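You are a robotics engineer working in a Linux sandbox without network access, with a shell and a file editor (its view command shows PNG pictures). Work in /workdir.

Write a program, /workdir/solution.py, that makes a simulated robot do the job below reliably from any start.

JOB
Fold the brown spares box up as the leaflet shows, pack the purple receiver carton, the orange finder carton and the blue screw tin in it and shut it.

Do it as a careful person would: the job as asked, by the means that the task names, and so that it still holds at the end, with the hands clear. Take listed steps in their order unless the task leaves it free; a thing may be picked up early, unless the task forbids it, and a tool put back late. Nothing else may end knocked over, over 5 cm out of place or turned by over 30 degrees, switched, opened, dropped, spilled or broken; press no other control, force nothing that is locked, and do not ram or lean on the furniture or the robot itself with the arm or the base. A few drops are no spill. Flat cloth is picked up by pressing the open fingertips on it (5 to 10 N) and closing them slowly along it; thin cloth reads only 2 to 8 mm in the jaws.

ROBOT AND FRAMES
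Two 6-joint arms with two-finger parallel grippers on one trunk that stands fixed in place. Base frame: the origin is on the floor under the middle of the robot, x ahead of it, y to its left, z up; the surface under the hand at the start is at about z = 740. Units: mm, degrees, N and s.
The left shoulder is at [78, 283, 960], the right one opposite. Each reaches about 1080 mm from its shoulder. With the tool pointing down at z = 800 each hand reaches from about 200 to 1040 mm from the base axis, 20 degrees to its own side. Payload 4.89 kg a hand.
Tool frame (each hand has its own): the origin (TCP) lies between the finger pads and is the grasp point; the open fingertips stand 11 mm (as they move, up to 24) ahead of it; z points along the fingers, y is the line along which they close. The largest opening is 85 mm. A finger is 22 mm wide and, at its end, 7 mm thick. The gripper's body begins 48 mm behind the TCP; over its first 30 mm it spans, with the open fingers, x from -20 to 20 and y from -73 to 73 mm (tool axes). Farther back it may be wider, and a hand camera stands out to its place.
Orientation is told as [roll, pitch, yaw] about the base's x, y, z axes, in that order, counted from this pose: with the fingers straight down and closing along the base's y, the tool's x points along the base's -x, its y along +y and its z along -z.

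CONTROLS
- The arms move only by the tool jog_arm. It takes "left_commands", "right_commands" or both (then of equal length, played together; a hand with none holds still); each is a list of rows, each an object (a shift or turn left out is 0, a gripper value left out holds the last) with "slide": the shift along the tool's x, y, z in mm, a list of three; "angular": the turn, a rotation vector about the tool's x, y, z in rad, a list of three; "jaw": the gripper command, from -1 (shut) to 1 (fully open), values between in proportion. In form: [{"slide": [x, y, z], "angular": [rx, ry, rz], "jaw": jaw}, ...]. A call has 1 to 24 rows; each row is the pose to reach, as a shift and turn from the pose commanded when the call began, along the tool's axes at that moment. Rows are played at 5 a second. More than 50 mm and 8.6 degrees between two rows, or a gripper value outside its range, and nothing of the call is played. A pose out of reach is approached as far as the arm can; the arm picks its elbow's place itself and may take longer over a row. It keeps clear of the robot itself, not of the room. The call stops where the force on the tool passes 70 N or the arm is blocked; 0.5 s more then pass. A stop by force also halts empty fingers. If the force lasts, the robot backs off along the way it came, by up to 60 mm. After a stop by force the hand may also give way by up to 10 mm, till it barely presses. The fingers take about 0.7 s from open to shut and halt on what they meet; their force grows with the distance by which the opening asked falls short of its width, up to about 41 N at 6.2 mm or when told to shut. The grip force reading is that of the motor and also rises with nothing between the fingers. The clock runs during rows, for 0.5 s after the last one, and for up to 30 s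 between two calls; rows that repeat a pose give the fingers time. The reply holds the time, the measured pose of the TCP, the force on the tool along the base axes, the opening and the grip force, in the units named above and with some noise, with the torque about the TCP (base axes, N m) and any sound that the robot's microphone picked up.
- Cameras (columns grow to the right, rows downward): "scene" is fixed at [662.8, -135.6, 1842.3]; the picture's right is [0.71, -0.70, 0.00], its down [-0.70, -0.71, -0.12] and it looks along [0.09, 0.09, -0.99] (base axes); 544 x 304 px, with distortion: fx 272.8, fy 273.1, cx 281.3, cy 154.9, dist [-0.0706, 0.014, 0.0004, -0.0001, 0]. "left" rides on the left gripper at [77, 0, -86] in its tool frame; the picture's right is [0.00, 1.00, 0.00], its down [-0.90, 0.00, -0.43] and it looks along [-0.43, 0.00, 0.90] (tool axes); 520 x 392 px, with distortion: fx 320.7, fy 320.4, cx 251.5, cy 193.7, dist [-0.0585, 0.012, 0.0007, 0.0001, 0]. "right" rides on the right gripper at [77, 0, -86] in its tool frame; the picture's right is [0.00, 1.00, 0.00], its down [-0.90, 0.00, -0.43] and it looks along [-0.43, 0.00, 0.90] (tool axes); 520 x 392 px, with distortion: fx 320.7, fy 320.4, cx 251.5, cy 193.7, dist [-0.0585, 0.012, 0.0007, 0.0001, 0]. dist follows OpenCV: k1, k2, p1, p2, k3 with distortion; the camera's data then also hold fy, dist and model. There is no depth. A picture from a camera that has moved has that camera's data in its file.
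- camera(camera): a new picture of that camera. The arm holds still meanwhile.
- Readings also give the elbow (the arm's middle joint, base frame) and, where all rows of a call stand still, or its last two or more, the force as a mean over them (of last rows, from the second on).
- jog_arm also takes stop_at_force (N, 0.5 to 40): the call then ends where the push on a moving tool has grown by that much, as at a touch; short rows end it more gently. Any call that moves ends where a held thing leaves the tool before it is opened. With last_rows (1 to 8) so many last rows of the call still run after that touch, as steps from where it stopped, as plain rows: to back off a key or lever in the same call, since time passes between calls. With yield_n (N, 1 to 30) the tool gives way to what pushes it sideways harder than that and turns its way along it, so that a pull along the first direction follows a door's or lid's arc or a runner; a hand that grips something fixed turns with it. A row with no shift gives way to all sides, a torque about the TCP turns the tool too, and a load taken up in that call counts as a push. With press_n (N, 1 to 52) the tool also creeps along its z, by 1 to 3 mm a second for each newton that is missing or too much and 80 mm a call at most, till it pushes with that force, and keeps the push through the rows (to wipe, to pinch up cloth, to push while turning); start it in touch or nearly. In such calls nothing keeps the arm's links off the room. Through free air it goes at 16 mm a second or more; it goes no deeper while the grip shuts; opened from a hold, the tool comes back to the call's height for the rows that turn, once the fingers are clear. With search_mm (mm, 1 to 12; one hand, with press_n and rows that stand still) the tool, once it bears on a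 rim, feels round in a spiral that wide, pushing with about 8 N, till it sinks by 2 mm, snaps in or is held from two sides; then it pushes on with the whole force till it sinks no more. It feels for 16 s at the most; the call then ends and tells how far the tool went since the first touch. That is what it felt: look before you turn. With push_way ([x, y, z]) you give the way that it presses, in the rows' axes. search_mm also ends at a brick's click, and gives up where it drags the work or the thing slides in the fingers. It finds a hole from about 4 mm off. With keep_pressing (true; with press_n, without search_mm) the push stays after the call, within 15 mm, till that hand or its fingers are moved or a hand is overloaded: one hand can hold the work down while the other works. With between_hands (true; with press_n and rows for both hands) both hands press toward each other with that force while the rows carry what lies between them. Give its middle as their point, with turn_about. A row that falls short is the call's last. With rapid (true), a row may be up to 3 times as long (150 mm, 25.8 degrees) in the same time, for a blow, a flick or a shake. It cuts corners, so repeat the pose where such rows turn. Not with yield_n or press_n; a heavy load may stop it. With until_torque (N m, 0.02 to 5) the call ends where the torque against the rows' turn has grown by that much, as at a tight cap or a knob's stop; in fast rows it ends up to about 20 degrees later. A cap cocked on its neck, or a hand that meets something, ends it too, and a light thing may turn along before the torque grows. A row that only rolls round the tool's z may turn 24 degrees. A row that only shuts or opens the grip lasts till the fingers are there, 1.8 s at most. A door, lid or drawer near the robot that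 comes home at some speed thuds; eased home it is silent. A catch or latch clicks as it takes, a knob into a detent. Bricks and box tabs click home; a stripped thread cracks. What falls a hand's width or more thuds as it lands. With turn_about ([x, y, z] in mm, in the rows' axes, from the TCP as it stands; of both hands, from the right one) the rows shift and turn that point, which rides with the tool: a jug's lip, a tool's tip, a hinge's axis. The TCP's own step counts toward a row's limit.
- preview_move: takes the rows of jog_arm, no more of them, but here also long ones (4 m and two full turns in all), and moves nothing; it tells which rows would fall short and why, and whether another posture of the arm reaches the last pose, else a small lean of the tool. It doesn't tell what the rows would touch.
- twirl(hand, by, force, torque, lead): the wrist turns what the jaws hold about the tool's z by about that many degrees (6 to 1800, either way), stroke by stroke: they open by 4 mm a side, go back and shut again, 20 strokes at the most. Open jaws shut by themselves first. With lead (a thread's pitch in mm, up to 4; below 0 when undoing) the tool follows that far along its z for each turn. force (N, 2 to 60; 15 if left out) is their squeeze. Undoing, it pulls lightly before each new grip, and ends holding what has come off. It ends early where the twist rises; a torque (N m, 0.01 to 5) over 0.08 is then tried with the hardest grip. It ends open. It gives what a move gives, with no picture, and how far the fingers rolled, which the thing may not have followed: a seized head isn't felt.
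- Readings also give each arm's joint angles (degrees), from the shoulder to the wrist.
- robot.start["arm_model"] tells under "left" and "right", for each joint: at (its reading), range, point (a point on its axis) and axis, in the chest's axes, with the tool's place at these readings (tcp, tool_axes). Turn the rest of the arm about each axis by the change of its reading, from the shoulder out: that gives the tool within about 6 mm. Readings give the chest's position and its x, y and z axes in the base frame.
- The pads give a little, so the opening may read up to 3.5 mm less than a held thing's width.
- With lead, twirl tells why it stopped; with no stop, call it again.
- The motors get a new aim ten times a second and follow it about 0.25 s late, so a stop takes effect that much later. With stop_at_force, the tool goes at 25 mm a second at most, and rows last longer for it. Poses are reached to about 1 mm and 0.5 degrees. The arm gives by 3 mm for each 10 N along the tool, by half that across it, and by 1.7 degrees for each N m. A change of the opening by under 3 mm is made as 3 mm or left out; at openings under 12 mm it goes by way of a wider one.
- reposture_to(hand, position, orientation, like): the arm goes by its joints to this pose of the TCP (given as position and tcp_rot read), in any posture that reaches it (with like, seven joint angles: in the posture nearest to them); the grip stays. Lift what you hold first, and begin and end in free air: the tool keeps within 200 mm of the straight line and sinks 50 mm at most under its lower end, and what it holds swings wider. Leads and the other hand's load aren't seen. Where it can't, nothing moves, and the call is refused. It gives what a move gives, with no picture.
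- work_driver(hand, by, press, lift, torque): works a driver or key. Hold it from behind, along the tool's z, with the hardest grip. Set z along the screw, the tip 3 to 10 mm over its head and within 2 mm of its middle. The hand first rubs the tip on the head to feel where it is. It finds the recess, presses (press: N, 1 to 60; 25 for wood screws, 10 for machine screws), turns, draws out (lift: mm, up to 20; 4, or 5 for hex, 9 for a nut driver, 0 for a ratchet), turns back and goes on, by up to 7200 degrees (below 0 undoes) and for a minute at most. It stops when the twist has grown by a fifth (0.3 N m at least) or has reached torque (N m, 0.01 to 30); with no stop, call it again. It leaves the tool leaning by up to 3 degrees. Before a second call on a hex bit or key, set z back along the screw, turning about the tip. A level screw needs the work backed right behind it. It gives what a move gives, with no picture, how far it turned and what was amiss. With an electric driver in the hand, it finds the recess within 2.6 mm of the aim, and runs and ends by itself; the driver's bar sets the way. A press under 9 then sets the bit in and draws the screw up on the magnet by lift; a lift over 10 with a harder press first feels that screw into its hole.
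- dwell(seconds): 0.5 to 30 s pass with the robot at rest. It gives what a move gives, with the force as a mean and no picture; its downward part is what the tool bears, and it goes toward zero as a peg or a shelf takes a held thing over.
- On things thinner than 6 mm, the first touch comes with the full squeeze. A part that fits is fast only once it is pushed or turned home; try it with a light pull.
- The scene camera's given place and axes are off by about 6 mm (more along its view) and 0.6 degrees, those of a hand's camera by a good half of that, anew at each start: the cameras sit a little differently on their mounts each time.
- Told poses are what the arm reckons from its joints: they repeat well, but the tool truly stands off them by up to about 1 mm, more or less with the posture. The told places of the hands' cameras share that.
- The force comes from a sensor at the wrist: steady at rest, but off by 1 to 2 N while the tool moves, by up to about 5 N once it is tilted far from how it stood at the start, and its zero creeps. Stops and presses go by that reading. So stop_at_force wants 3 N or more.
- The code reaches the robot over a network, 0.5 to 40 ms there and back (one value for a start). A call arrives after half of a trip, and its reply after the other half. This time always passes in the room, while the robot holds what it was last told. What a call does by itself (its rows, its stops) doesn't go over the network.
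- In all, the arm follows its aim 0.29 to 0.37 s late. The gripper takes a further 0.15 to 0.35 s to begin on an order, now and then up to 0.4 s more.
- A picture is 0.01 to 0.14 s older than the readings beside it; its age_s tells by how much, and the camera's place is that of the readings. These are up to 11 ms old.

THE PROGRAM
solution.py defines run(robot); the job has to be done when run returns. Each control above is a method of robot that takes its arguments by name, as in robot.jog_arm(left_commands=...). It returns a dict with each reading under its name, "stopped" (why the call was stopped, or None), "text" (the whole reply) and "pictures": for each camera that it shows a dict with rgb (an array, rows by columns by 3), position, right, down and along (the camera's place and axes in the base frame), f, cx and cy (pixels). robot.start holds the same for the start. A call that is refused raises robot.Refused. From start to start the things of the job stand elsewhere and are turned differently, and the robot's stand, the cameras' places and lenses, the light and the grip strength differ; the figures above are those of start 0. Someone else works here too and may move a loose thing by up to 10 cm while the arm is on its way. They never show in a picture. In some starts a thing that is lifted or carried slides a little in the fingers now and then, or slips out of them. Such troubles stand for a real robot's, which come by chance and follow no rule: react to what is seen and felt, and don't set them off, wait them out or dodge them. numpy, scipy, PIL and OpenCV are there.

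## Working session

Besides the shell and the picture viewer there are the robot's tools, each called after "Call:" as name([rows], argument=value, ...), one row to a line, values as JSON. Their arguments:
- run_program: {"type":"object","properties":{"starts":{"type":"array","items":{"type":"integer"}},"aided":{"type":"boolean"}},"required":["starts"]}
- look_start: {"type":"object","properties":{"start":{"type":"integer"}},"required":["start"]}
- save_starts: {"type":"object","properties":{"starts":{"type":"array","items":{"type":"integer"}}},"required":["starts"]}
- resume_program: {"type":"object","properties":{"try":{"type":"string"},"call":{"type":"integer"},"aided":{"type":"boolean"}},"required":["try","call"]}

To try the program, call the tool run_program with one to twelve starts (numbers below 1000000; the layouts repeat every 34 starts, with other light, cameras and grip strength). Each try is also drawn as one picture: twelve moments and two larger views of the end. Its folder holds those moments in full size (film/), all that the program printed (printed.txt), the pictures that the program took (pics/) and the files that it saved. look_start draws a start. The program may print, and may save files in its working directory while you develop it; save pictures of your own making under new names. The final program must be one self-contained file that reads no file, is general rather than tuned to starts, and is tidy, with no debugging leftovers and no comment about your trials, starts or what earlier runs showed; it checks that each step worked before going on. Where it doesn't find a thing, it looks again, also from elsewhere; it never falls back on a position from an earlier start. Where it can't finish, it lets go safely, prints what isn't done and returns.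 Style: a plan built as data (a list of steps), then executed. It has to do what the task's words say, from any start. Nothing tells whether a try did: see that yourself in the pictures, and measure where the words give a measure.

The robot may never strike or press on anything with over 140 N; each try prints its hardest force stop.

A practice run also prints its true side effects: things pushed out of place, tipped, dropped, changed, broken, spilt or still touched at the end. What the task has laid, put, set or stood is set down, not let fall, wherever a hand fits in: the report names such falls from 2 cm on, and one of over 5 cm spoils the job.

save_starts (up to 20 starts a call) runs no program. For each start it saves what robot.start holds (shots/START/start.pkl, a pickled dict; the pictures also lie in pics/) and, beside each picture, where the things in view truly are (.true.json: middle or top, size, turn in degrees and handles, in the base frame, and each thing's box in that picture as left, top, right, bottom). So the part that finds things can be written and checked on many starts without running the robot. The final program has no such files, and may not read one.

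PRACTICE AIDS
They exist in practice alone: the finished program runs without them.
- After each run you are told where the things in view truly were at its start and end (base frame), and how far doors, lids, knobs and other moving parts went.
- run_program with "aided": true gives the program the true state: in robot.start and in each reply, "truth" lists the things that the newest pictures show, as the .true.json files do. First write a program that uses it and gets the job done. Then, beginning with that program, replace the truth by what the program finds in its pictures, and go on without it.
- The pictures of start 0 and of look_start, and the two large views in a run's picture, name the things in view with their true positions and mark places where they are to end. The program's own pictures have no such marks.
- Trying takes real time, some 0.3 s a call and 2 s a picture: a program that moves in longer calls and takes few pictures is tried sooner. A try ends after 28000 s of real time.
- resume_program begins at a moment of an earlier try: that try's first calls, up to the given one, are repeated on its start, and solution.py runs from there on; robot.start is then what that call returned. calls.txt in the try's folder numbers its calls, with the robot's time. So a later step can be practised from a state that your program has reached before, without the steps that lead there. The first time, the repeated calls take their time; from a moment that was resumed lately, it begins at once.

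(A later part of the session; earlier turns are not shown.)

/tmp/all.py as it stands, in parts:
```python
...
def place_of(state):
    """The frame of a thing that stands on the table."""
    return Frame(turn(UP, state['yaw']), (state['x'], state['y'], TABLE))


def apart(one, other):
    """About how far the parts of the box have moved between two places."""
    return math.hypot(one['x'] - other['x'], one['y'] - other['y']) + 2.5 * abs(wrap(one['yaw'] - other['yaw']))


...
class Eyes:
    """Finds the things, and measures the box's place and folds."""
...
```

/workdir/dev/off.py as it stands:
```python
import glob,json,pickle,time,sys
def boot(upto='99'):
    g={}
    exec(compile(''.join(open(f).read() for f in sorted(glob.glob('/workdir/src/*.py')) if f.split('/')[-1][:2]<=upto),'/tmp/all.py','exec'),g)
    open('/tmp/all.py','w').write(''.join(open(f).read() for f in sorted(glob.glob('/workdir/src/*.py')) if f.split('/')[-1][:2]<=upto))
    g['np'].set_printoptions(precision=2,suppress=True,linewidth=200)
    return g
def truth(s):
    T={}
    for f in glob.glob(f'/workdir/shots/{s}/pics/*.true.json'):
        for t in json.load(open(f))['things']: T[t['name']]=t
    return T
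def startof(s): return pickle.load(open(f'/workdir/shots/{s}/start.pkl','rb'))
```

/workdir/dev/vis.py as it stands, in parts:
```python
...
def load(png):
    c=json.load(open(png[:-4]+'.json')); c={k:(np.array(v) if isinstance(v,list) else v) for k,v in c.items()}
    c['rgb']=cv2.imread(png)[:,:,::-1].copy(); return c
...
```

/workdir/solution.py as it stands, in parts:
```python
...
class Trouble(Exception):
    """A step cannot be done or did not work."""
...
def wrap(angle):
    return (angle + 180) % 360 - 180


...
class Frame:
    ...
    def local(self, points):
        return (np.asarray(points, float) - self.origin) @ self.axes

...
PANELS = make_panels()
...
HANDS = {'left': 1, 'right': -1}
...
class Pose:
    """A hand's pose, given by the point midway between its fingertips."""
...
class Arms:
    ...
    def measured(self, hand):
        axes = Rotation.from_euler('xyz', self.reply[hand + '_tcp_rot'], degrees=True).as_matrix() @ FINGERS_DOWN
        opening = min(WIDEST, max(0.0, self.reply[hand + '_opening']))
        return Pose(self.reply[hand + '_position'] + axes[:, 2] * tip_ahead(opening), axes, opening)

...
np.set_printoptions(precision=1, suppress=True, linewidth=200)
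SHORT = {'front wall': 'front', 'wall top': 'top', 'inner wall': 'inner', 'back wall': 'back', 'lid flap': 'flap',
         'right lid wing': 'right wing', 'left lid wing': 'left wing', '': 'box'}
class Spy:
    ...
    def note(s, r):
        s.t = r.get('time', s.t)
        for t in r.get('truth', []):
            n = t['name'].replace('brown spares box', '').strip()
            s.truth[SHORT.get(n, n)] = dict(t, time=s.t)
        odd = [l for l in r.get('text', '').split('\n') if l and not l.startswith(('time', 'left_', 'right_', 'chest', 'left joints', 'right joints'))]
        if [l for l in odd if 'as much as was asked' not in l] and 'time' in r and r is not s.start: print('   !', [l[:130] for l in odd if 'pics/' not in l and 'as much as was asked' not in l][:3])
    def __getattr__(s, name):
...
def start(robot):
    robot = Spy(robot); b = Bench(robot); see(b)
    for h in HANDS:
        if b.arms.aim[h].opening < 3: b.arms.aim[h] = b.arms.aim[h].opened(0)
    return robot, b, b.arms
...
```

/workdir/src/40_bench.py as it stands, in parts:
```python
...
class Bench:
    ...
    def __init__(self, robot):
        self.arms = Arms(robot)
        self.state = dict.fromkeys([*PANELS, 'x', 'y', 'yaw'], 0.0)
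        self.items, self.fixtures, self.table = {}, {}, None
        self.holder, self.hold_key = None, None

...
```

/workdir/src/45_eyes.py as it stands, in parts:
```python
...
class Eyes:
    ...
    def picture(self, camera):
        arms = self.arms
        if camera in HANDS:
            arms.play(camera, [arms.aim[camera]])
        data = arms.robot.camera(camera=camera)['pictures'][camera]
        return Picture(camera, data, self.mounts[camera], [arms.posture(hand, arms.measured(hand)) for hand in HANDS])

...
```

```bash
cd /workdir; cat src/60_steps.py
```

```text
# ---------------------------------------------------------------- the steps

FLAT = 12.0
STRIP_SPOTS = [(x, -73, 51) for x in (0, -30, 30)]


def corner(point, out, lean=0.0, facing=1):
    """A shut fingertip with its corner at the point, standing on the side 'out' of it and leaning that way."""
    return Pose(point + FINGER_HALF_WIDTH * (out * cosd(lean) - UP * sind(lean)), leaning(facing * out, out, lean))


class Step:
    """One step on the box. A variant is a tuple that begins with what speaks against it."""

    label = ''
    outcome = {}
    scans = {}
    target = eye = None

    def demand(self, bench, state):
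        raise NotImplementedError

    def perform(self, bench, eyes, hand, variant):
        raise NotImplementedError

    def worked(self, state):
        raise NotImplementedError

    def check(self, bench, eyes, hand):
        bench.state.update(self.outcome)
        eyes.look(hand, self.target, self.eye, self.scans)
        return self.worked(bench.state)

    @staticmethod
    def approach(bench, hand, way):
        way = [pose.placed(bench.box) for pose in thinned(way)]
        bench.travel(hand, way[0], way[1:])

    @staticmethod
    def follow(bench, hand, poses, step=ROW_MM):
        bench.arms.glide(hand, *(pose.placed(bench.box) for pose in poses), step=step)


class Lift(Step):
    """A shut fingertip bears on a flat panel's cut edge, lifts it by friction and pushes it over."""

    crease = out = moving = reach = bite = dwell = None

    def arc(self, variant):
        """(angle of the panel, pose) along the stroke."""
        raise NotImplementedError

    def retreat(self, way):
        raise NotImplementedError

    def edge(self, state):
        """The points of the moving panels that lie in the finger's way, as (out from the crease, height)."""
        card = box_points(state, self.moving) - self.crease
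        card = card[abs(card @ cross(UP, self.out)) < 12]
        return np.column_stack([card @ self.out, card[:, 2]])

    def raised(self, state):
        edge = self.edge(state)
        across, height = edge[np.hypot(*edge.T).argmax()]
        return heading((across, height - CARD / 2))

    def way(self, state, variant):
        angle, edge = self.raised(state), self.edge(state)
        arc = [pose for a, pose in self.arc(variant) if angle < FLAT or a > min(angle, 90)]
        height = 0.6 if angle < FLAT else max(0.6, arc[0].tip[2] - 10)
        across = edge[edge[:, 1] > min(height, edge[:, 1].max()) - 2, 0].max() + 7
        start = corner(self.crease + self.out * across + UP * height, self.out, 0, variant[1])
        return [start.at_height(max(HOVER, edge[:, 1].max() + 25)), start] + arc

    def feel_edge(self, bench, hand, start):
        """Feels for the card's top and then its edge, and bears on that. Returns how far they are off the plan."""
        arms, out, start = bench.arms, bench.box.axes @ self.out, start.placed(bench.box)
        over = start.shifted(-out * 13)
        arms.glide(hand, over.at_height(TABLE + 15))
        if not arms.touch(hand, over.at_height(TABLE - 1), 3):
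            raise Trouble('the fingertip does not meet the card')
        top = arms.measured(hand).tip[2]
        rise = np.clip(top - TABLE - CARD, -2, 1.5)
        arms.glide(hand, over.at_height(top + 3), start.at_height(top + 3), *[start.shifted(UP * rise)] * 2)
        if not arms.touch(hand, start.shifted(UP * rise - out * 17), 4, 2):
            raise Trouble('the fingertip misses the edge of the card')
        wanted = self.bite * STIFFNESS
        for _ in range(6):
            short = wanted - arms.force(hand) @ out
            if short < 0.2 * wanted:
                break
            arms.play(hand, [arms.aim[hand].shifted(-out * min(2.5, short / 3))] * 2)
        across = (bench.box.local(arms.aim[hand].tip) - self.crease) @ self.out - FINGER_HALF_WIDTH
        return self.out * (across + arms.force(hand) @ out / STIFFNESS - self.reach) + UP * rise

    def perform(self, bench, eyes, hand, variant):
        way = self.way(bench.state, variant)
        self.approach(bench, hand, way)
        if self.raised(bench.state) < FLAT:
            offset = self.feel_edge(bench, hand, way[1])
            way = [pose.shifted(offset) for pose in way[2:]]
        self.follow(bench, hand, way)
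        bench.arms.wait(self.dwell)
        self.follow(bench, hand, self.retreat(way), step=20)


class Crease(Lift):
    """Bends a single panel so far over that it springs back to where it should stand."""

    bite = 4.8

    def __init__(self, name, crease, out, reach, spots, over, dwell, least, rest):
        self.label, self.name, self.moving = f'fold the {name} up', name, [name]
        self.crease, self.out, self.reach, self.spots = vec(*crease, 0), out, reach, spots
        self.over, self.dwell, self.least = over, dwell, least
        self.outcome, self.scans = {name: rest}, {name: (0, 120)}
        self.target = self.crease - out * (45 if rest > 80 else 0)
        self.eye = self.target + UP * 290

    def arc(self, variant):
        final_lean, facing = variant
        points = []
        for a in range(5, 51, 5):
            r = self.reach - self.bite - 0.08 * a
            points.append((a, r * cosd(a) + 1.5 * sind(a), 1.0 + r * sind(a) - 1.5 * cosd(a) + 0.12 * a, 0))
        r = self.reach * sind(50)
        points += [(a, self.reach * cosd(a) - 2, r, 0) for a in (65, 78)]
        points += [(a, r * cosd(a) + 1.5 * sind(a), 1.5 + r * sind(a) - 1.5 * cosd(a), min(5 * k, final_lean))
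                   for k, a in enumerate(np.linspace(95, self.over, 7))]
        return [(a, corner(self.crease + self.out * across + UP * z, self.out, lean, facing))
                for a, across, z, lean in points]

    def retreat(self, way):
        clear = way[-7].shifted(self.out * 40 + UP * 5)
        return way[-2:-8:-1] + [clear, clear.at_height(HOVER)]

    def demand(self, bench, state):
        states = [{**state, self.name: angle} for angle in (90, (90 + self.over) / 2, self.over)]
        return Demand(for_both({variant: self.way(state, variant) for variant in itertools.product((0, 10), (1, -1))}),
                      holds_on(self.spots, *states))

    def worked(self, state):
        short = self.least - state[self.name]
        if 0 < short < 30:
            self.over, self.dwell = min(172, self.over + (short + 3) / 0.6), min(30, self.dwell + 8)
        return short <= 0


def floor_spots(s):
    return [(-s * x, y, CARD) for x in (35, 55) for y in (0, -40, 40)]


def side_wall(s):
    side = NAMED_SIDE[s]
    step = Crease(side + ' side', (s * SIDE_X, 0), s * EX, SIDE_H, floor_spots(s), over=162, dwell=20, least=89, rest=92)
    for ear in (side + ' front ear', side + ' back ear'):
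        step.outcome[ear], step.scans[ear] = -30, (-60, 30)
    return step


def lid_wing(s):
    spots = [(-s * x, y, CARD) for x in (25, 50) for y in (205, 170, 235)]
    return Crease(NAMED_SIDE[s] + ' wing', (s * WING_X, 205), s * EX, WING_END - WING_X, spots,
                  over=166, dwell=7, least=89, rest=94)


def lid_flap():
    """The flap is only half creased: its spring against the front wall is what keeps the lid shut."""
    spots = [(x, y, CARD) for x in (0, -30, 30) for y in (150, 180)]
    return Crease('flap', (0, FLAP_Y), EY, FLAP_END - FLAP_Y, spots, over=112, dwell=0.5, least=42, rest=54)


class Ear(Step):
    """A shut fingertip sweeps round an ear's crease and takes the ear along."""

    def __init__(self, s, end):
        self.s, self.end, self.side = s, end, NAMED_SIDE[s] + ' side'
        self.name = NAMED_SIDE[s] + (' front ear' if end < 0 else ' back ear')
        self.label = f'turn the {self.name} in'
        self.outcome, self.scans = {self.name: 82}, {self.name: (-50, 120), self.side: (60, 110)}
        self.target = vec(s * 45, end * 30, 0)
        self.eye = self.target + UP * 290

    def way(self, state, variant):
        s, end, axes = self.s, self.end, leaning(level(variant[1]))
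        crease = vec(s * (SIDE_X + 20 / math.tan(math.radians(state[self.side]))), end * EAR_Y, 14)
        poses = []
        for a in np.linspace(min(state[self.name], 50) - 16, 160, 14):
            along, behind = vec(-s * sind(a), end * cosd(a), 0), vec(s * cosd(a), end * sind(a), 0)
            stand_off = 1.5 + FINGER_HALF_WIDTH * abs(behind @ axes[:, 0]) + SHUT_HALF_THICK * abs(behind @ axes[:, 1])
            poses.append(Pose(crease + 37 * along + stand_off * behind, axes))
        return [poses[0].at_height(HOVER)] + poses

    def demand(self, bench, state):
        ways = {(cost, facing): self.way(state, (cost, facing)) for cost, facing in ((0, 0), (0, 180), (5, 90), (5, 270))}
        return Demand(for_both(ways), holds_on(floor_spots(self.s), *({**state, self.name: a} for a in (90, 160))))

    def perform(self, bench, eyes, hand, variant):
        way = self.way(bench.state, variant)
        self.approach(bench, hand, way)
        self.follow(bench, hand, way[1:])
        back = self.way({**bench.state, self.name: 50}, variant)
        self.follow(bench, hand, back[-2:2:-2] + [back[3].at_height(HOVER)])

    def worked(self, state):
        return state[self.name] > 66


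FRONT_SPOTS = [(0, 50, CARD), (0, 35, CARD)]
FRONT_SCANS = {'front': (0, 96), 'top': (0, 100), 'inner': (0, 110)}


class FrontWall(Lift):
    """Stands the front wall up against the ears and creases its top over them."""

    label = 'stand the front wall up'
    crease, out, moving = vec(0, -WALL_Y, 0), -EY, ['front', 'top', 'inner']
    reach, bite, dwell = -INNER_END - WALL_Y, 3.2, 10
    outcome, scans = {'front': 52, 'top': 40, 'inner': 11}, FRONT_SCANS
    target, eye = vec(0, -50, 0), vec(0, -50, 320)

    def arc(self, variant):
        points = [(a, (self.reach - self.bite) * cosd(a) + 1.5 * sind(a),
                   1.0 + self.reach * sind(a) - 1.5 * cosd(a) - max(0, a - 45) * 0.6) for a in range(3, 91, 3)]
        points += [(90 + a, -24 * sind(a), 49.5 + 24 * cosd(a)) for a in range(15, 91, 15)] + [(180, -24, 48)]
        return [(a, corner(self.crease + self.out * across + UP * z, self.out, 0, variant[1])) for a, across, z in points]

    def retreat(self, way):
        return [way[-1].shifted(vec(0, y, z)) for y, z in ((-5, 20), (-35, 50), (-60, 70))]

    def demand(self, bench, state):
        return Demand(for_both({(0, facing): self.way(state, (0, facing)) for facing in (1, -1)}),
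                      holds_on(FRONT_SPOTS, state, {**state, 'front': 90, 'top': 70, 'inner': 20}))

    def worked(self, state):
        return state['front'] > 35 and state['front'] + state['top'] + state['inner'] > 75


class InnerWall(Step):
    """One pad backs the front wall while the other rolls the inner wall down over the ears, into its slots."""

    label = 'roll the inner wall in'
    outcome, scans = {'front': 90, 'top': 80, 'inner': 100}, {'front': (30, 96)}
    target, eye = vec(0, -30, 0), vec(0, -30, 300)

    @staticmethod
    def way(state, variant):
        def outer_pad(y, z, lean, opening):
            across = vec(0, cosd(lean), sind(lean))
            return Pose(vec(0, y, z) + across * opening / 2, leaning(variant[1] * EX, -EY, lean), opening)

        def on_wall(angle, off):
            return -WALL_Y - 40 * cosd(angle) - off * sind(angle), 1.5 + 40 * sind(angle) - off * cosd(angle)

        wall, face = min(state['front'], 60), -WALL_Y - 0.5
        first = outer_pad(*on_wall(wall, 11), 45, 80)
        poses = [first.shifted(-first.axes[:, 2] * 60), first]
        poses += [outer_pad(*on_wall(a, 1.5), 48, w) for a, w in zip(np.linspace(wall, 92, 6), np.linspace(80, 72, 6))]
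        poses += [outer_pad(face, z, 48, w) for z, w in ((44, 62), (44, 54), (44, 54), (36, 55), (27, 56), (18, 56))]
        for b, lean in ((0, 42), (10, 38), (20, 33), (30, 27), (40, 21), (50, 15)):
            y, z = -WALL_Y + 7 + 31 * cosd(b) + 1.5 * sind(b), 49.5 - 31 * sind(b) + 1.5 * cosd(b)
            poses.append(outer_pad(face, z - (y - face) * sind(lean) / cosd(lean), lean, (y - face) / cosd(lean)))
        return poses + [outer_pad(face - 0.5, z, lean, w) for w, z, lean in (
            (30, 15, 8), (29, 11, 4), (28, 7, 0), (24, 7, 0), (20, 8, 0), (16, 9, 0), (12, 10, 0), (8, 10, 0))]

    def demand(self, bench, state):
        return Demand(for_both({(0, facing): self.way(state, (0, facing)) for facing in (1, -1)}),
                      holds_on(FRONT_SPOTS, state, {**state, 'front': 90, 'top': 90, 'inner': 0}))

    def perform(self, bench, eyes, hand, variant):
        way = self.way(bench.state, variant)
        self.approach(bench, hand, way)
        self.follow(bench, hand, way[1:8])
        for poses in (way[8:11], way[11:14], way[14:17], way[17:20]):
            self.follow(bench, hand, poses)
        for pose in way[20:]:
            self.follow(bench, hand, [pose] * 3)
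        pinch = way[-1].shifted(EY)
        self.follow(bench, hand, [pinch.opened(0)] * 4)
        self.follow(bench, hand, [pinch.opened(30)] * 4)
        self.follow(bench, hand, [pinch.opened(30).at_height(HOVER)])

    def worked(self, state):
        if state['front'] < 80:
            state.update(top=41, inner=55)
        return state['front'] >= 80


class Tabs(Step):
    """A shut fingertip presses the top of the front wall down until both tabs are home."""

    label = 'press the tabs home'
    outcome, scans = {'front': 90, 'top': 92, 'inner': 87}, {'front': (30, 96)}
    target, eye = vec(0, -10, 0), vec(0, -10, 320)

    @staticmethod
    def way(variant):
        return [Pose(vec(0, -70, z), leaning(variant[1] * EX)) for z in (HOVER, 60, 45)]

    def demand(self, bench, state):
        return Demand(for_both({(0, facing): self.way((0, facing)) for facing in (1, -1)}))

    def perform(self, bench, eyes, hand, variant):
        arms, way = bench.arms, self.way(variant)
        self.approach(bench, hand, way)
        self.follow(bench, hand, way[1:2])
        if not arms.touch(hand, way[2].placed(bench.box)):
            raise Trouble('the fingertip misses the top of the front wall')
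        for force in (12, 28, 40):
            arms.press(hand, force)
            self.height = arms.measured(hand).tip[2] - TABLE
            if 'click' in arms.reply['text']:
                break
        arms.lift_off(hand, 40)

    def worked(self, state):
        return state['front'] >= 80 and self.height < 53.5


class RaiseLid(Step):
    """Takes the lid by one of its wings and swings it up about the back wall's crease."""

    label = 'lift the lid off the table'
    outcome, scans = {'back': 22}, {'back': (0, 80), 'lid': (-10, 30)}
    target, eye = vec(0, 100, 0), vec(0, 60, 380)

    @staticmethod
    def way(variant):
        _, lean, by, s, facing = variant
        grip = Pose(vec(s * WING_X, 205, 14), leaning(facing * EY, EY, lean), 30)
        return [grip.shifted(-grip.axes[:, 2] * 70), grip] + [
            grip.opened(0).placed(panel_frames({'back': a})['back']) for a in np.linspace(0, by, 14)]

    def demand(self, bench, state):
        variants = [(cost, lean, by, s, facing) for cost, lean, by in ((0, 30, 70), (4, 25, 60), (6, 10, 60))
                    for s in (1, -1) for facing in (1, -1)]
        flat = {**state, 'back': 0}
        return Demand(for_both({variant: self.way(variant) for variant in variants}),
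                      holds_on(STRIP_SPOTS, flat, {**state, 'back': 70}))

    def perform(self, bench, eyes, hand, variant):
        way = self.way(variant)
        self.approach(bench, hand, way)
        self.follow(bench, hand, way[1:2], step=20)
        self.follow(bench, hand, way[2:3] * 4)
        self.follow(bench, hand, way[3:])
        bench.arms.wait(10)
        self.follow(bench, hand, way[-2:-8:-1])
        loose = way[-7].opened(30)
        self.follow(bench, hand, [loose] * 4)
        self.follow(bench, hand, [loose.shifted(-loose.axes[:, 2] * 70)])

    def worked(self, state):
        return state['back'] > 11


def behind_lid(state):
    """A shut fingertip's way from behind the raised lid up to where the back wall stands upright."""
    reach = FLAP_Y + CARD / 2 - WALL_Y
    back = box_points(state)[:, 1].max() + 12
    arc = [vec(0, WALL_Y + reach * cosd(a) + 1.5, reach * sind(a) - 30) for a in np.linspace(14, 90, 12)]
    arc = [point for point in arc if point[1] < back]
    start = vec(0, back, max(12, arc[0][2] - 15))
    return [corner(point, EY) for point in [start + UP * 60, start] + arc]


class BackWall(Step):
    """Pushes the lid up from behind until the back wall stands against the ears."""

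    label = 'stand the back wall up'
    outcome, scans = {'back': 45}, {'back': (0, 90), 'lid': (-10, 30)}
    target, eye = vec(0, 30, 0), vec(0, -10, 360)

    def demand(self, bench, state):
        return Demand(for_both({(0,): behind_lid(state)}), holds_on(STRIP_SPOTS, state, {**state, 'back': 90}))

    def perform(self, bench, eyes, hand, variant):
        way = behind_lid(bench.state)
        self.approach(bench, hand, way)
        self.follow(bench, hand, way[1:])
        bench.arms.wait(6)
        back = behind_lid({**bench.state, 'back': 30})
        self.follow(bench, hand, back[-2:0:-1] + back[:1])

    def worked(self, state):
        return state['back'] > 25


def on_lid(along, lid):
    return panel_frames({'back': 90, 'lid': lid})['lid'](vec(0, LID_Y + along, 0))


def on_flap(along, lid, flap):
    return panel_frames({'back': 90, 'lid': lid, 'flap': flap})['flap'](vec(0, FLAP_Y + along, 0))


class Shut(Step):
    """One hand pushes the lid over and then backs the box; the other tucks the flap in and pushes the lid down."""

    label = 'shut the lid'
    outcome = {'back': 89, 'lid': 90, 'flap': 86, 'left wing': 90, 'right wing': 90}
    scans = {'lid': (0, 100), 'back': (30, 94)}
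    target = vec(0, 0, 30)
    over = [corner(on_lid(113, a), EY, max(0, a - 20) * 0.4) for a in range(5, 71, 5)]
    backstop = corner(vec(0, WALL_Y + 1.5, 38), EY, 20)

    @staticmethod
    def tuck(state):
        return [corner(on_flap(22, lid, flap) + EY * push, -EY, lean) for lid, flap, lean, push in (
            (71, min(state['flap'], 65), 30, 0), (70, 70, 25, 1), (70, 85, 20, 2), (70, 100, 15, 3), (72, 104, 12, 4),
            (75, 104, 10, 4), (78.5, 101, 10, 4))]

    def demand(self, bench, state):
        tuck = self.tuck(state)
        return Demand(for_both({(0,): behind_lid(state) + self.over[:10]}),
                      holds_on(STRIP_SPOTS, state, {**state, 'back': 90, 'lid': 35}),
                      [(self.over[-1], tuck[0]), (self.backstop, tuck[0]), (self.backstop, tuck[-1])])

    def perform(self, bench, eyes, hand, variant):
        arms, helper, box = bench.arms, OTHER[hand], bench.box
        way, tuck = behind_lid(bench.state) + self.over[:9], self.tuck(bench.state)
        self.approach(bench, hand, way)
        self.follow(bench, hand, way[1:])
        bench.holder = bench.hold_key = None
        arms.lift_off(helper, 12)
        arms.glide(helper, *(arms.aim[helper].shifted(box.axes @ by) for by in (vec(0, -10, 5), vec(0, -60, 30))), step=10)
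        self.follow(bench, hand, self.over[9:])
        arms.glide(helper, *arms.swing(helper, arms.aim[helper], tuck[0].shifted(vec(0, -40, 45)).placed(box)))
        self.follow(bench, helper, tuck[:1], step=15)
        self.follow(bench, hand, [self.over[-1].shifted(vec(0, 8, 20)), self.backstop.shifted(vec(0, 14, 50)),
                                  self.backstop.shifted(vec(0, 14, 0))])
        self.follow(bench, hand, [self.backstop], step=5)
        for pose in tuck[1:]:
            self.follow(bench, helper, [pose], step=5)
        self.follow(bench, helper, [tuck[-1].shifted(vec(0, -14, 2)), tuck[-1].shifted(vec(0, -20, 45))], step=8)
        push = [Pose(vec(0, -45, z), tuck[-1].axes) for z in (100, 62, 54.5)]
        self.follow(bench, helper, push[:2], step=10)
        self.follow(bench, helper, push[2:], step=3)
        arms.wait(12)
        self.follow(bench, helper, [push[0], push[0].shifted(vec(0, -60, 30))], step=15)
        self.follow(bench, hand, [self.backstop.shifted(vec(0, 20, 0)), self.backstop.shifted(vec(0, 60, 110))], step=15)
        arms.wait(5)

    def check(self, bench, eyes, hand):
        near = np.sign(bench.box.local(bench.arms.shoulder[hand])[0])
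        self.eye = vec(near * 170, -30, 330)
        return super().check(bench, eyes, hand)

    def worked(self, state):
        shut = state['back'] > 80 and state['back'] + state['lid'] > 174
        if not shut:
            state['flap'] = 56
        return shut


class Pack(Step):
    """Takes a thing across its width and sets it down on the floor of the box."""

    def __init__(self, item, x, y):
        self.item, self.label = item, f'pack the {item.name}'
        self.seat = Frame(turn(UP, 90), (x, y, CARD))

    def grip(self, variant, spare=22):
        lean, towards, facing = variant[0] * 2, variant[1], variant[2]
        return Pose(UP * (3 + FINGER_HALF_WIDTH * sind(lean)), leaning(facing * EX, towards * EX, lean),
                    self.item.size[1] + spare)

    def pick(self, bench, hand, variant):
        """The best pose in which this hand can take the item in this variant, or None."""
        things, card, state, choices = bench.things(but=self.item), bench.card(), bench.items[self.item], []
        for turned in range(0, 360, 30 if self.item.round else 180):
            pose = self.grip(variant).placed(place_of({**state, 'yaw': state['yaw'] + turned}))
            postures = bench.room_for(hand, [pose, pose.shifted(UP * 100)], things, margin=-4)
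            if postures and hand_gap(pose, card) > CARD_GAP:
                reserve = min(posture.reserve for posture in postures)
                seat = bench.arms.posture(hand, self.grip(variant).placed(bench.box.then(self.seat)))
                if reserve > 10:
                    choices.append((min(reserve, 50) - abs(postures[0].spin - seat.spin) / 10, pose))
        return max(choices, key=lambda choice: choice[0], default=(0, None))[1]

    def demand(self, bench, state):
        ways, card = {}, cKDTree(box_points(state))
        for variant in itertools.product((0, 12, 20), (1, -1), (1, -1)):
            pose = self.grip(variant, 10).placed(self.seat)
            if hand_gap(pose, card) > -2 and hand_gap(pose.shifted(UP * 65), card) > CARD_GAP:
                ways.update({(hand, variant): [pose.shifted(UP * 65), pose] for hand in HANDS
                             if self.pick(bench, hand, variant)})
        return Demand(ways)

    def home_in(self, bench, eyes, hand, variant):
        """Hovers over the item until a picture shows it right under the hand."""
        item = self.item
        for _ in range(4):
            pick = self.pick(bench, hand, variant)
            if not pick:
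                raise Trouble(f'the {item.name} is out of the {hand} hand\'s reach')
            bench.travel(hand, pick.shifted(UP * 100), [pick])
            picture, before = eyes.picture(hand), bench.items[item]
            place = eyes.find_item(item, picture, (before['x'], before['y']))
            if not place:
                raise Trouble(f'the {item.name} is not where it was')
            place['yaw'] = before['yaw'] + wrap(2 * (place['yaw'] - before['yaw'])) / 2
            fitted, match = item.body.fit([picture], place, reaches=(10, 5))
            bench.items[item] = fitted if match > 0.5 else place
            if norm((place_of(before).origin - place_of(place).origin)) < 20:
                return self.pick(bench, hand, variant) or pick
        raise Trouble(f'the {item.name} does not stay put')

    def perform(self, bench, eyes, hand, variant):
        arms, item = bench.arms, self.item
        pick = self.home_in(bench, eyes, hand, variant)
        lay = bench.items.pop(item)
        try:
            bench.travel(hand, pick.shifted(UP * 28))
        finally:
            bench.items[item] = lay
        if arms.touch(hand, pick, 6, 5):
            raise Trouble(f'the fingers come down on the {item.name}')
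        held = pick.opened(item.size[1] - 3)
        arms.glide(hand, *[held] * 5)
        print('grip', arms.reply[hand + '_opening'], arms.reply[hand + '_grasp_force'])
        arms.laden[hand] = True
        del bench.items[item]
        arms.glide(hand, held.shifted(UP * 35), step=15)
        print('lift', arms.reply[hand + '_opening'], arms.reply[hand + '_grasp_force'], arms.force(hand))
        seat = self.grip(variant, -3).placed(bench.box.then(self.seat))
        bench.travel(hand, seat.shifted(UP * 68), [seat])
        arms.glide(hand, seat.shifted(UP * 26), step=20)
        arms.touch(hand, seat.shifted(UP * -2.5), 4)
        arms.laden[hand] = False
        loose = arms.aim[hand].opened(item.size[1] + 9)
        arms.glide(hand, *[loose] * 4)
        arms.glide(hand, loose.shifted(UP * 75), step=20)

    def check(self, bench, eyes, hand):
        """Looks into the box; if the item does not lie well within it, finds out where it is."""
        item, middle = self.item, vec(0, -10, 0)
        for rise in (320, 380):
            picture = eyes.view_box(hand, middle, middle + UP * rise, ['floor'])
            eyes.measure(picture, {})
            place = eyes.find_item(item, picture, bench.box.origin, 110)
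            if place:
                rim = bench.box.local(place_of(place)(item.points))
                if abs(rim[:, 0]).max() < 74 and -60 < rim[:, 1].min() and rim[:, 1].max() < 68:
                    bench.items.pop(item, None)
                    return True
                bench.items[item] = place
                return False
        eyes.find_items([item])
        return False
```

```bash
cd /workdir; export OMP_NUM_THREADS=1 OPENBLAS_NUM_THREADS=1; (timeout 560 python dev/mock.py $(seq 0 2 33) > /tmp/m0.txt 2>&1 &) ; timeout 560 python dev/mock.py $(seq 1 2 33) > /tmp/m1.txt 2>&1; sleep 5; cat /tmp/m0.txt /tmp/m1.txt | sort -n | cut -c1-330
```

```text
0 (829 79 136) OK sim734 cpu12 pics40 rsL MOVE(-90,0,45;2s) lsL lfeL rbeR rfeL lbeR fL iL tL fR rwL lwR rR bR pL pL pR sR {'arms left back ear'}
1 (782 115 171) OK sim750 cpu18 pics41 rsL MOVE(-30,-240,15;7s) lsR lbeR rbeR rfeL MOVE(0,60,0;2s) lfeL fL iL tL fR lwR rwR rR bR pL pL pR sR {'arms FrontWall'}
2 (595 -55 -85) OK sim730 cpu11 pics40 rsR lsL lbeL lfeL rbeR rfeR fR iR tR lwL rwR MOVE(-30,0,-15;1s) fR rR bR pL pL pR sR {'arms FrontWall', 'arms Tabs'}
3 (786 7 -161) OK sim803 cpu13 pics42 rsR MOVE(-30,60,0;2s) lsL lfeL rbeR rfeL MOVE(0,60,15;1s) lbeL fL iL tL rwR MOVE(-30,0,-30;1s) fR lwR rR bR pL pL pR sR {'arms FrontWall'}
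4 (795 51 158) OK sim770 cpu11 pics40 rsL MOVE(-60,0,30;2s) lsL lfeL rbeR rfeL lbeR fL iL tL fR rwL lwR rR bR pL pL pR sR {'arms FrontWall'}
5 (767 51 127) OK sim802 cpu13 pics43 rsL lsR rfeL lbeR rbeL MOVE(-30,-30,-75;2s) lfeR fR MOVE(0,-30,-15;1s) iR tR fL rwL lwL rL bL pR pR pR sL {'arms left back ear', 'arms right back ear', 'arms move'}
6 (716 19 -77) OK sim740 cpu15 pics41 rsR MOVE(-90,-30,-15;3s) lsL lbeL lfeL rbeR rfeR fR iR tR lwL rwR MOVE(-60,30,-15;1s) fR rR bR pL pL pR sR {'arms FrontWall', 'arms right back ear'}
7 (814 160 161) OK sim746 cpu19 pics41 rsL MOVE(-30,0,75;8s) lsL lfeL rfeR rbeR lbeL fL iL tL MOVE(-30,0,-60;2s) fR rwR lwR rR bR pL pL pR sR 
8 (829 34 6) FAIL there is no place on the table where the arms can go on with the box sim37 cpu2 pics7  
9 (808 69 -164) OK sim770 cpu12 pics41 rsR MOVE(-30,120,30;3s) lsL lbeL lfeL rbeR rfeR fL iL tL rwR MOVE(-30,-60,-45;1s) fR lwR rR bR pL pL pR sR 
10 (643 32 -62) OK sim706 cpu11 pics40 lsL rsR rfeR rbeR lfeL lbeL fR iR tR lwL fL MOVE(-30,0,0;1s) rwL rL bL pR pR pR sL 
11 (631 -30 -76) OK sim709 cpu11 pics40 rsR lsL lfeL lbeL rbeR rfeR fR iR tR lwL rwR MOVE(-30,-30,15;1s) fL rL bL pR pR pR sL {'arms left back ear', 'arms Tabs'}
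12 (817 -22 149) OK sim789 cpu13 pics41 rsL MOVE(-60,30,60;3s) lsL lfeL rbeR rfeL MOVE(0,0,-30;1s) lbeR fL iL tL fR rwL lwR rR bR pL pL pR sR 
13 (798 60 158) FAIL there is no place on the table where the arms can go on with the box sim290 cpu8 pics18 rsL MOVE(-30,-30,60;2s) lsL lfeL rbeR rfeL {'arms right front ear'}
14 (750 70 92) OK sim793 cpu20 pics42 lsR MOVE(-90,-60,0;6s) rsL rbeL rfeL lbeR lfeR fL MOVE(0,60,30;1s) iL tL fR rwL lwR rR bR pL pL pL sR {'arms left front ear'}
15 (825 254 -167) OK sim818 cpu13 pics41 MOVE(-60,-30,0;1s) lsL rsR rbeR lfeL rfeL MOVE(-30,-120,-15;3s) lbeR fL iL tL fR lwR rwL rR bR pL pL pR sR {'arms move', 'arms right front ear'}
16 (816 126 177) FAIL there is no place on the table where the arms can go on with the box sim626 cpu12 pics35 rsL MOVE(-60,0,30;3s) lsL lbeL lfeL rbeR rfeL fL iL tL rwR fR MOVE(0,0,-30;1s) lwR rR bR pL 
17 (567 -7 -96) OK sim731 cpu11 pics40 rsR lsL lbeL lfeL rbeR rfeR fL iL tL lwL rwR MOVE(-30,0,0;1s) fR rR bR pL pL pR sR {'arms FrontWall', 'arms right front ear'}
18 (785 82 179) OK sim742 cpu12 pics40 rsR MOVE(-60,0,0;2s) lsL lfeL rfeL rbeR lbeR fL iL tL fR rwR lwR rR bR pL pL pR sR 
19 (778 56 178) OK sim794 cpu14 pics41 rsL MOVE(0,-180,-15;4s) lsR lbeR rfeL rbeR MOVE(-30,90,15;1s) lfeL fL iL tR fR lwR rwR rR bR pL pL pR sR 
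20 (756 31 22) OK sim782 cpu11 pics40 lsR rsL rbeL lfeR lbeL MOVE(0,-30,-15;1s) rfeR fR iR tR fL lwR rwL rL bL pL pL pR sL 
21 (584 44 -111) OK sim750 cpu14 pics41 rsR lsL lbeL rfeR rbeR MOVE(0,0,15;2s) lfeL fL iL tL lwL rwR MOVE(0,0,-15;1s) fR rR bR pL pR pR sR 
22 (769 36 -161) OK sim755 cpu11 pics40 rsR MOVE(-30,30,-15;2s) lsL lfeL rbeR rfeL lbeR fL iL tL fR rwL lwR rR bR pL pL pR sR 
23 (782 -72 177) OK sim771 cpu27 pics41 rsL MOVE(-30,-60,30;18s) lsR lbeR rbeR rfeL lfeL fL iL tL fR rwR MOVE(0,0,-15;1s) lwR rR bR pL pL pR sR {'arms move'}
24 (786 -93 8) OK sim767 cpu12 pics40 lsR MOVE(-60,30,-15;2s) rsR rfeR lbeL lfeR rbeL fR iR tR fL lwL rwL rL bL pL pL pR sL 
25 (829 86 177) FAIL there is no place on the table where the arms can go on with the box sim88 cpu3 pics9 rsL 
26 (799 124 175) OK sim744 cpu13 pics40 rsL MOVE(-60,-30,0;2s) lsL lfeL rfeL rbeR lbeR fL iL tL fR lwR rwL rR bR pL pL pR sR 
27 (794 98 -165) OK sim842 cpu18 pics44 rsR MOVE(0,0,15;2s) lsL lfeL rbeR rfeL MOVE(-30,60,0;2s) lbeL fL iL tL rwR MOVE(0,60,-45;2s) fR lwR MOVE(-30,-30,15;1s) rR bR pL pL pL sR {'arms FrontWall', 'arms left front ear'}
28 (620 -1 -83) OK sim750 cpu15 pics40 rsR MOVE(-60,-30,-30;3s) lsR lbeR lfeL rfeR rbeR fL iL tL fR lwL rwR rR bR pL pL pR sR {'arms right back ear'}
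29 (633 -54 -124) OK sim754 cpu16 pics40 lsL rsR rfeR lbeL rbeR MOVE(-270,0,30;3s) lfeL fL iL tL fR lwL rwR rL bL pR pR pR sL 
30 (736 30 117) FAIL there is no place on the table where the arms can go on with the box sim98 cpu4 pics9 lsR 
31 (825 -47 172) OK sim779 cpu11 pics40 rsL MOVE(-90,90,15;2s) lsL lfeL rbeR rfeL lbeR fL iL tL fR rwL lwR rR bR pL pL pR sR {'arms FrontWall'}
32 (784 19 8) OK sim796 cpu12 pics42 lsR MOVE(0,-60,-45;2s) rsR rfeR lbeL lfeR MOVE(-30,30,30;1s) rbeL fR iR tR fL lwL rwL rL bL pL pL pR sL {'arms move', 'arms left front ear'}
33 (622 -78 -120) OK sim691 cpu11 pics39 rsR lsL lbeL lfeL rbeR rfeR fL iL tL rwR fR lwR rR bR pL pL pR sR {'arms right back ear', 'arms left front ear'}
```

```bash
cd /workdir; cp dev/aid.py old/aid_old.py; cat > dev/aid.py <<'EOF'


# ---- development only
import base64, pickle, time, zlib
np.set_printoptions(precision=1, suppress=True, linewidth=200)
SHORT = {'front wall': 'front', 'wall top': 'top', 'inner wall': 'inner', 'back wall': 'back', 'lid flap': 'flap',
         'right lid wing': 'right wing', 'left lid wing': 'left wing', '': 'box'}
OVERRIDE, RESUME, STOP_AFTER, CALL0 = False, None, None, 0
def brief(n): return ''.join(w[0] for w in n.split()) if ' ' in n else n
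class Spy:
    def __init__(s, robot):
        s._r = robot; s.truth = {}; s.t = 0; s.start = robot.start; s.calls = CALL0; s.note(robot.start); s.dumps = []
    def note(s, r):
        s.t = r.get('time', s.t)
        for t in r.get('truth', []):
            n = t['name'].replace('brown spares box', '').strip()
            s.truth[SHORT.get(n, n)] = dict(t, time=s.t)
        odd = [l for l in r.get('text', '').split('\n') if l and not l.startswith(('time', 'left_', 'right_', 'chest', 'left joints', 'right joints'))]
        odd = [l[:110] for l in odd if 'pics/' not in l and 'as much as was asked' not in l and not l.startswith('stopped: the push on the tool grew')]
        if odd and 'time' in r and r is not s.start: s.log('   ! [%d]' % s.calls, odd[:3])
    def log(s, *a):
        with open('log.txt', 'a') as f: print(*a, file=f)
    def __getattr__(s, name):
        f = getattr(s._r, name)
        if not callable(f) or isinstance(f, type): return f
        def call(**kw):
            r = f(**kw); s.calls += 1; s.note(r); s.last = r; return r
        return call
    def state(s):
        if 'box' not in s.truth: return None
        b = s.truth['box']
        return {'x': b['centre'][0], 'y': b['centre'][1], 'yaw': b['yaw'], **{n: t['now'] for n, t in s.truth.items() if 'now' in t and n in PANELS}}
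    def angles(s):
        return ' '.join(brief(n) + '=%.0f' % a for n, a in sorted((s.state() or {}).items()) if n in PANELS and abs(a) > 0.6)

_picture, _measure, _choose, _attempt, _move_box, _calibrate, _find_item, _print = Eyes.picture, Eyes.measure, choose, attempt, move_box, Eyes.calibrate, Eyes.find_item, print
SPY = None
def print(*a):
    _print(*a); SPY.log(*a)
def picture(self, camera):
    p = _picture(self, camera); s = self.arms.robot
    data = dict(s.last['pictures'][camera]); data['rgb'] = cv2.imencode('.png', np.uint8(data['rgb'])[..., ::-1])[1]
    p.dump = dict(n=len(s.dumps), call=s.calls, camera=camera, data=data, mount=self.mounts[camera].copy(), truth=s.state(),
                  poses={h: (q.tip, q.axes, q.opening) for h in HANDS for q in [self.arms.measured(h)]}, shoulder=self.arms.shoulder,
                  things={n: t for n, t in s.truth.items() if n not in PANELS}, state=dict(self.bench.state), uses=[])
    s.dumps.append(p.dump); return p
def errors(state, true, names):
    d = place_of(true).local(place_of(state).origin)
    return 'd=(%.1f %.1f %.1f)' % (d[0], d[1], wrap(state['yaw'] - true['yaw'])) + ''.join(' %s %.0f/%.0f' % (brief(n), state[n], true[n]) for n in PANELS if n in true and (n in names or abs(state[n] - true[n]) > 6))
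def measure(self, p, scans):
    s = self.arms.robot; before = dict(self.bench.state); t = time.process_time(); ok = _measure(self, p, scans); true = s.state(); st = self.bench.state
    p.dump['uses'].append(('measure', before, scans, ok, dict(st)))
    if true:
        bad = not ok or apart(st, true) > 6 or any(abs(st[n] - true[n]) > 12 for n in scans if n in true)
        s.log('  see#%d %s' % (p.dump['n'], p.camera[0]), 'ok' if ok else 'NO', errors(st, true, scans), '%.1fs' % (time.process_time() - t), 'BAD' * bad)
        if OVERRIDE and bad and len(self.bench.fixtures) > 1:
            st.update({k: v for k, v in true.items() if k in scans or k not in PANELS}); return True
    return ok
def calibrate(self, overview):
    ok = _calibrate(self, overview); s = self.arms.robot
    s.log('calibrated', ok, self.mounts, errors(self.bench.state, s.state(), ()) if s.state() else ''); return ok
def find_item(self, item, p, near=None, span=130):
    place = _find_item(self, item, p, near, span); s = self.arms.robot; t = s.truth.get(item.name)
    p.dump['uses'].append(('item', item.name, near, span, place))
    s.log('  item#%d' % p.dump['n'], item.name[:6], place and '%.0f %.0f %.0f' % (place['x'], place['y'], place['yaw']), t and 'true %s %.0f tilt %s' % (np.array(t['centre']), t['yaw'], t.get('tilt')))
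    return place
def choose(bench, eyes, stage, later):
    s = bench.arms.robot
    saved = dict(state=bench.state, items={i.name: v for i, v in bench.items.items()}, fixtures={k: np.float16(v) for k, v in bench.fixtures.items()}, table=bench.table,
                 holder=bench.holder, hold_key=bench.hold_key, mounts=eyes.mounts, labels=[x.label for x in stage + later], call=s.calls,
                 aim={h: (q.tip, q.axes, q.opening) for h, q in bench.arms.aim.items()})
    pickle.dump(saved, open('state_%d.pkl' % s.calls, 'wb'))
    if STOP_AFTER and not any(STOP_AFTER in x.label for x in stage + later): raise Trouble('enough')
    return _choose(bench, eyes, stage, later)
def attempt(bench, eyes, step, demand, option):
    s = bench.arms.robot; s.log('[%d %.0fs] %s' % (s.calls, s.t, step.label), option[1:])
    ok = _attempt(bench, eyes, step, demand, option); s.log('  ->', ok, s.angles()); return ok
def move_box(bench, eyes, steps):
    s = bench.arms.robot; o = dict(bench.state); s.log('[%d %.0fs] move' % (s.calls, s.t)); _move_box(bench, eyes, steps)
    s.log('  moved', *('%.0f' % (bench.state[k] - o[k]) for k in ('x', 'y', 'yaw')))
Eyes.picture, Eyes.measure, Eyes.calibrate, Eyes.find_item = picture, measure, calibrate, find_item
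_run, _survey, _make_plan = run, Eyes.survey, make_plan
def run(robot):
    global SPY, make_plan, CALL0
    if RESUME:
        saved = pickle.loads(zlib.decompress(base64.b64decode(RESUME))); CALL0 = saved['call']
        make_plan = lambda: [st for st in ([x for x in stage if x.label in saved['labels']] for stage in _make_plan()) if st]
        def survey(self):
            b = self.bench; b.state.update(saved['state']); b.table, b.holder, b.hold_key = saved['table'], saved['holder'], saved['hold_key']
            b.fixtures = {k: np.float64(v) for k, v in saved['fixtures'].items()}; self.mounts = saved['mounts']
            b.items = {i: saved['items'][i.name] for i in self.items if i.name in saved['items']}
            b.arms.aim = {h: Pose(*q) for h, q in saved['aim'].items()}
        Eyes.survey = survey
    SPY = Spy(robot)
    try: _run(SPY)
    except Exception:
        import traceback; print(traceback.format_exc()[-1500:])
    finally:
        pickle.dump(SPY.dumps, open('dumps.pkl', 'wb')); print('end: %d calls %.0fs cpu %.0fs' % (SPY.calls, SPY.t, time.process_time()), SPY.angles())
EOF
cat > dev/mk.sh <<'EOF'
#!/bin/bash
# usage: dev/mk.sh [python statements...]   (RESUME=runs/NNN/state_X.pkl in the environment)
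cd /workdir; cat src/*.py dev/aid.py > solution.py
for a in "$@"; do if [ -f "$a" ]; then cat "$a" >> solution.py; else echo "$a" >> solution.py; fi; done
if [ -n "$RESUME" ]; then python -c "
import base64,zlib,sys
print('RESUME =', repr(base64.b64encode(zlib.compress(open('$RESUME','rb').read())).decode()))" >> solution.py; fi
python -m py_compile solution.py && wc -l solution.py
EOF
dev/mk.sh "OVERRIDE=True"; ls runs | tail -3; python - <<'EOF'
import pickle
s=pickle.load(open('/workdir/shots/19/start.pkl','rb'))
print(s.keys()); print(s['pictures']['left'].keys()); print(s['arm_model']['left'].keys())
EOF
```

```text
1865 solution.py
038_start19
039_start19
040_start19
dict_keys(['stopped', 'text', 'time', 'left_position', 'left_tcp_rot', 'left_wrist_force', 'left_wrist_torque', 'left_opening', 'left_grasp_force', 'left_joint angles', 'left_elbow', 'right_position', 'right_tcp_rot', 'right_wrist_force', 'right_wrist_torque', 'right_opening', 'right_grasp_force', 'right_joint angles', 'right_elbow', 'chest position', 'chest axes', 'pictures', 'arm_model'])
dict_keys(['position', 'right', 'down', 'along', 'f', 'cx', 'cy', 'fy', 'dist', 'model', 'age_s', 'rgb'])
dict_keys(['at', 'range', 'point', 'axis', 'slides', 'tcp', 'tool_axes'])
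```

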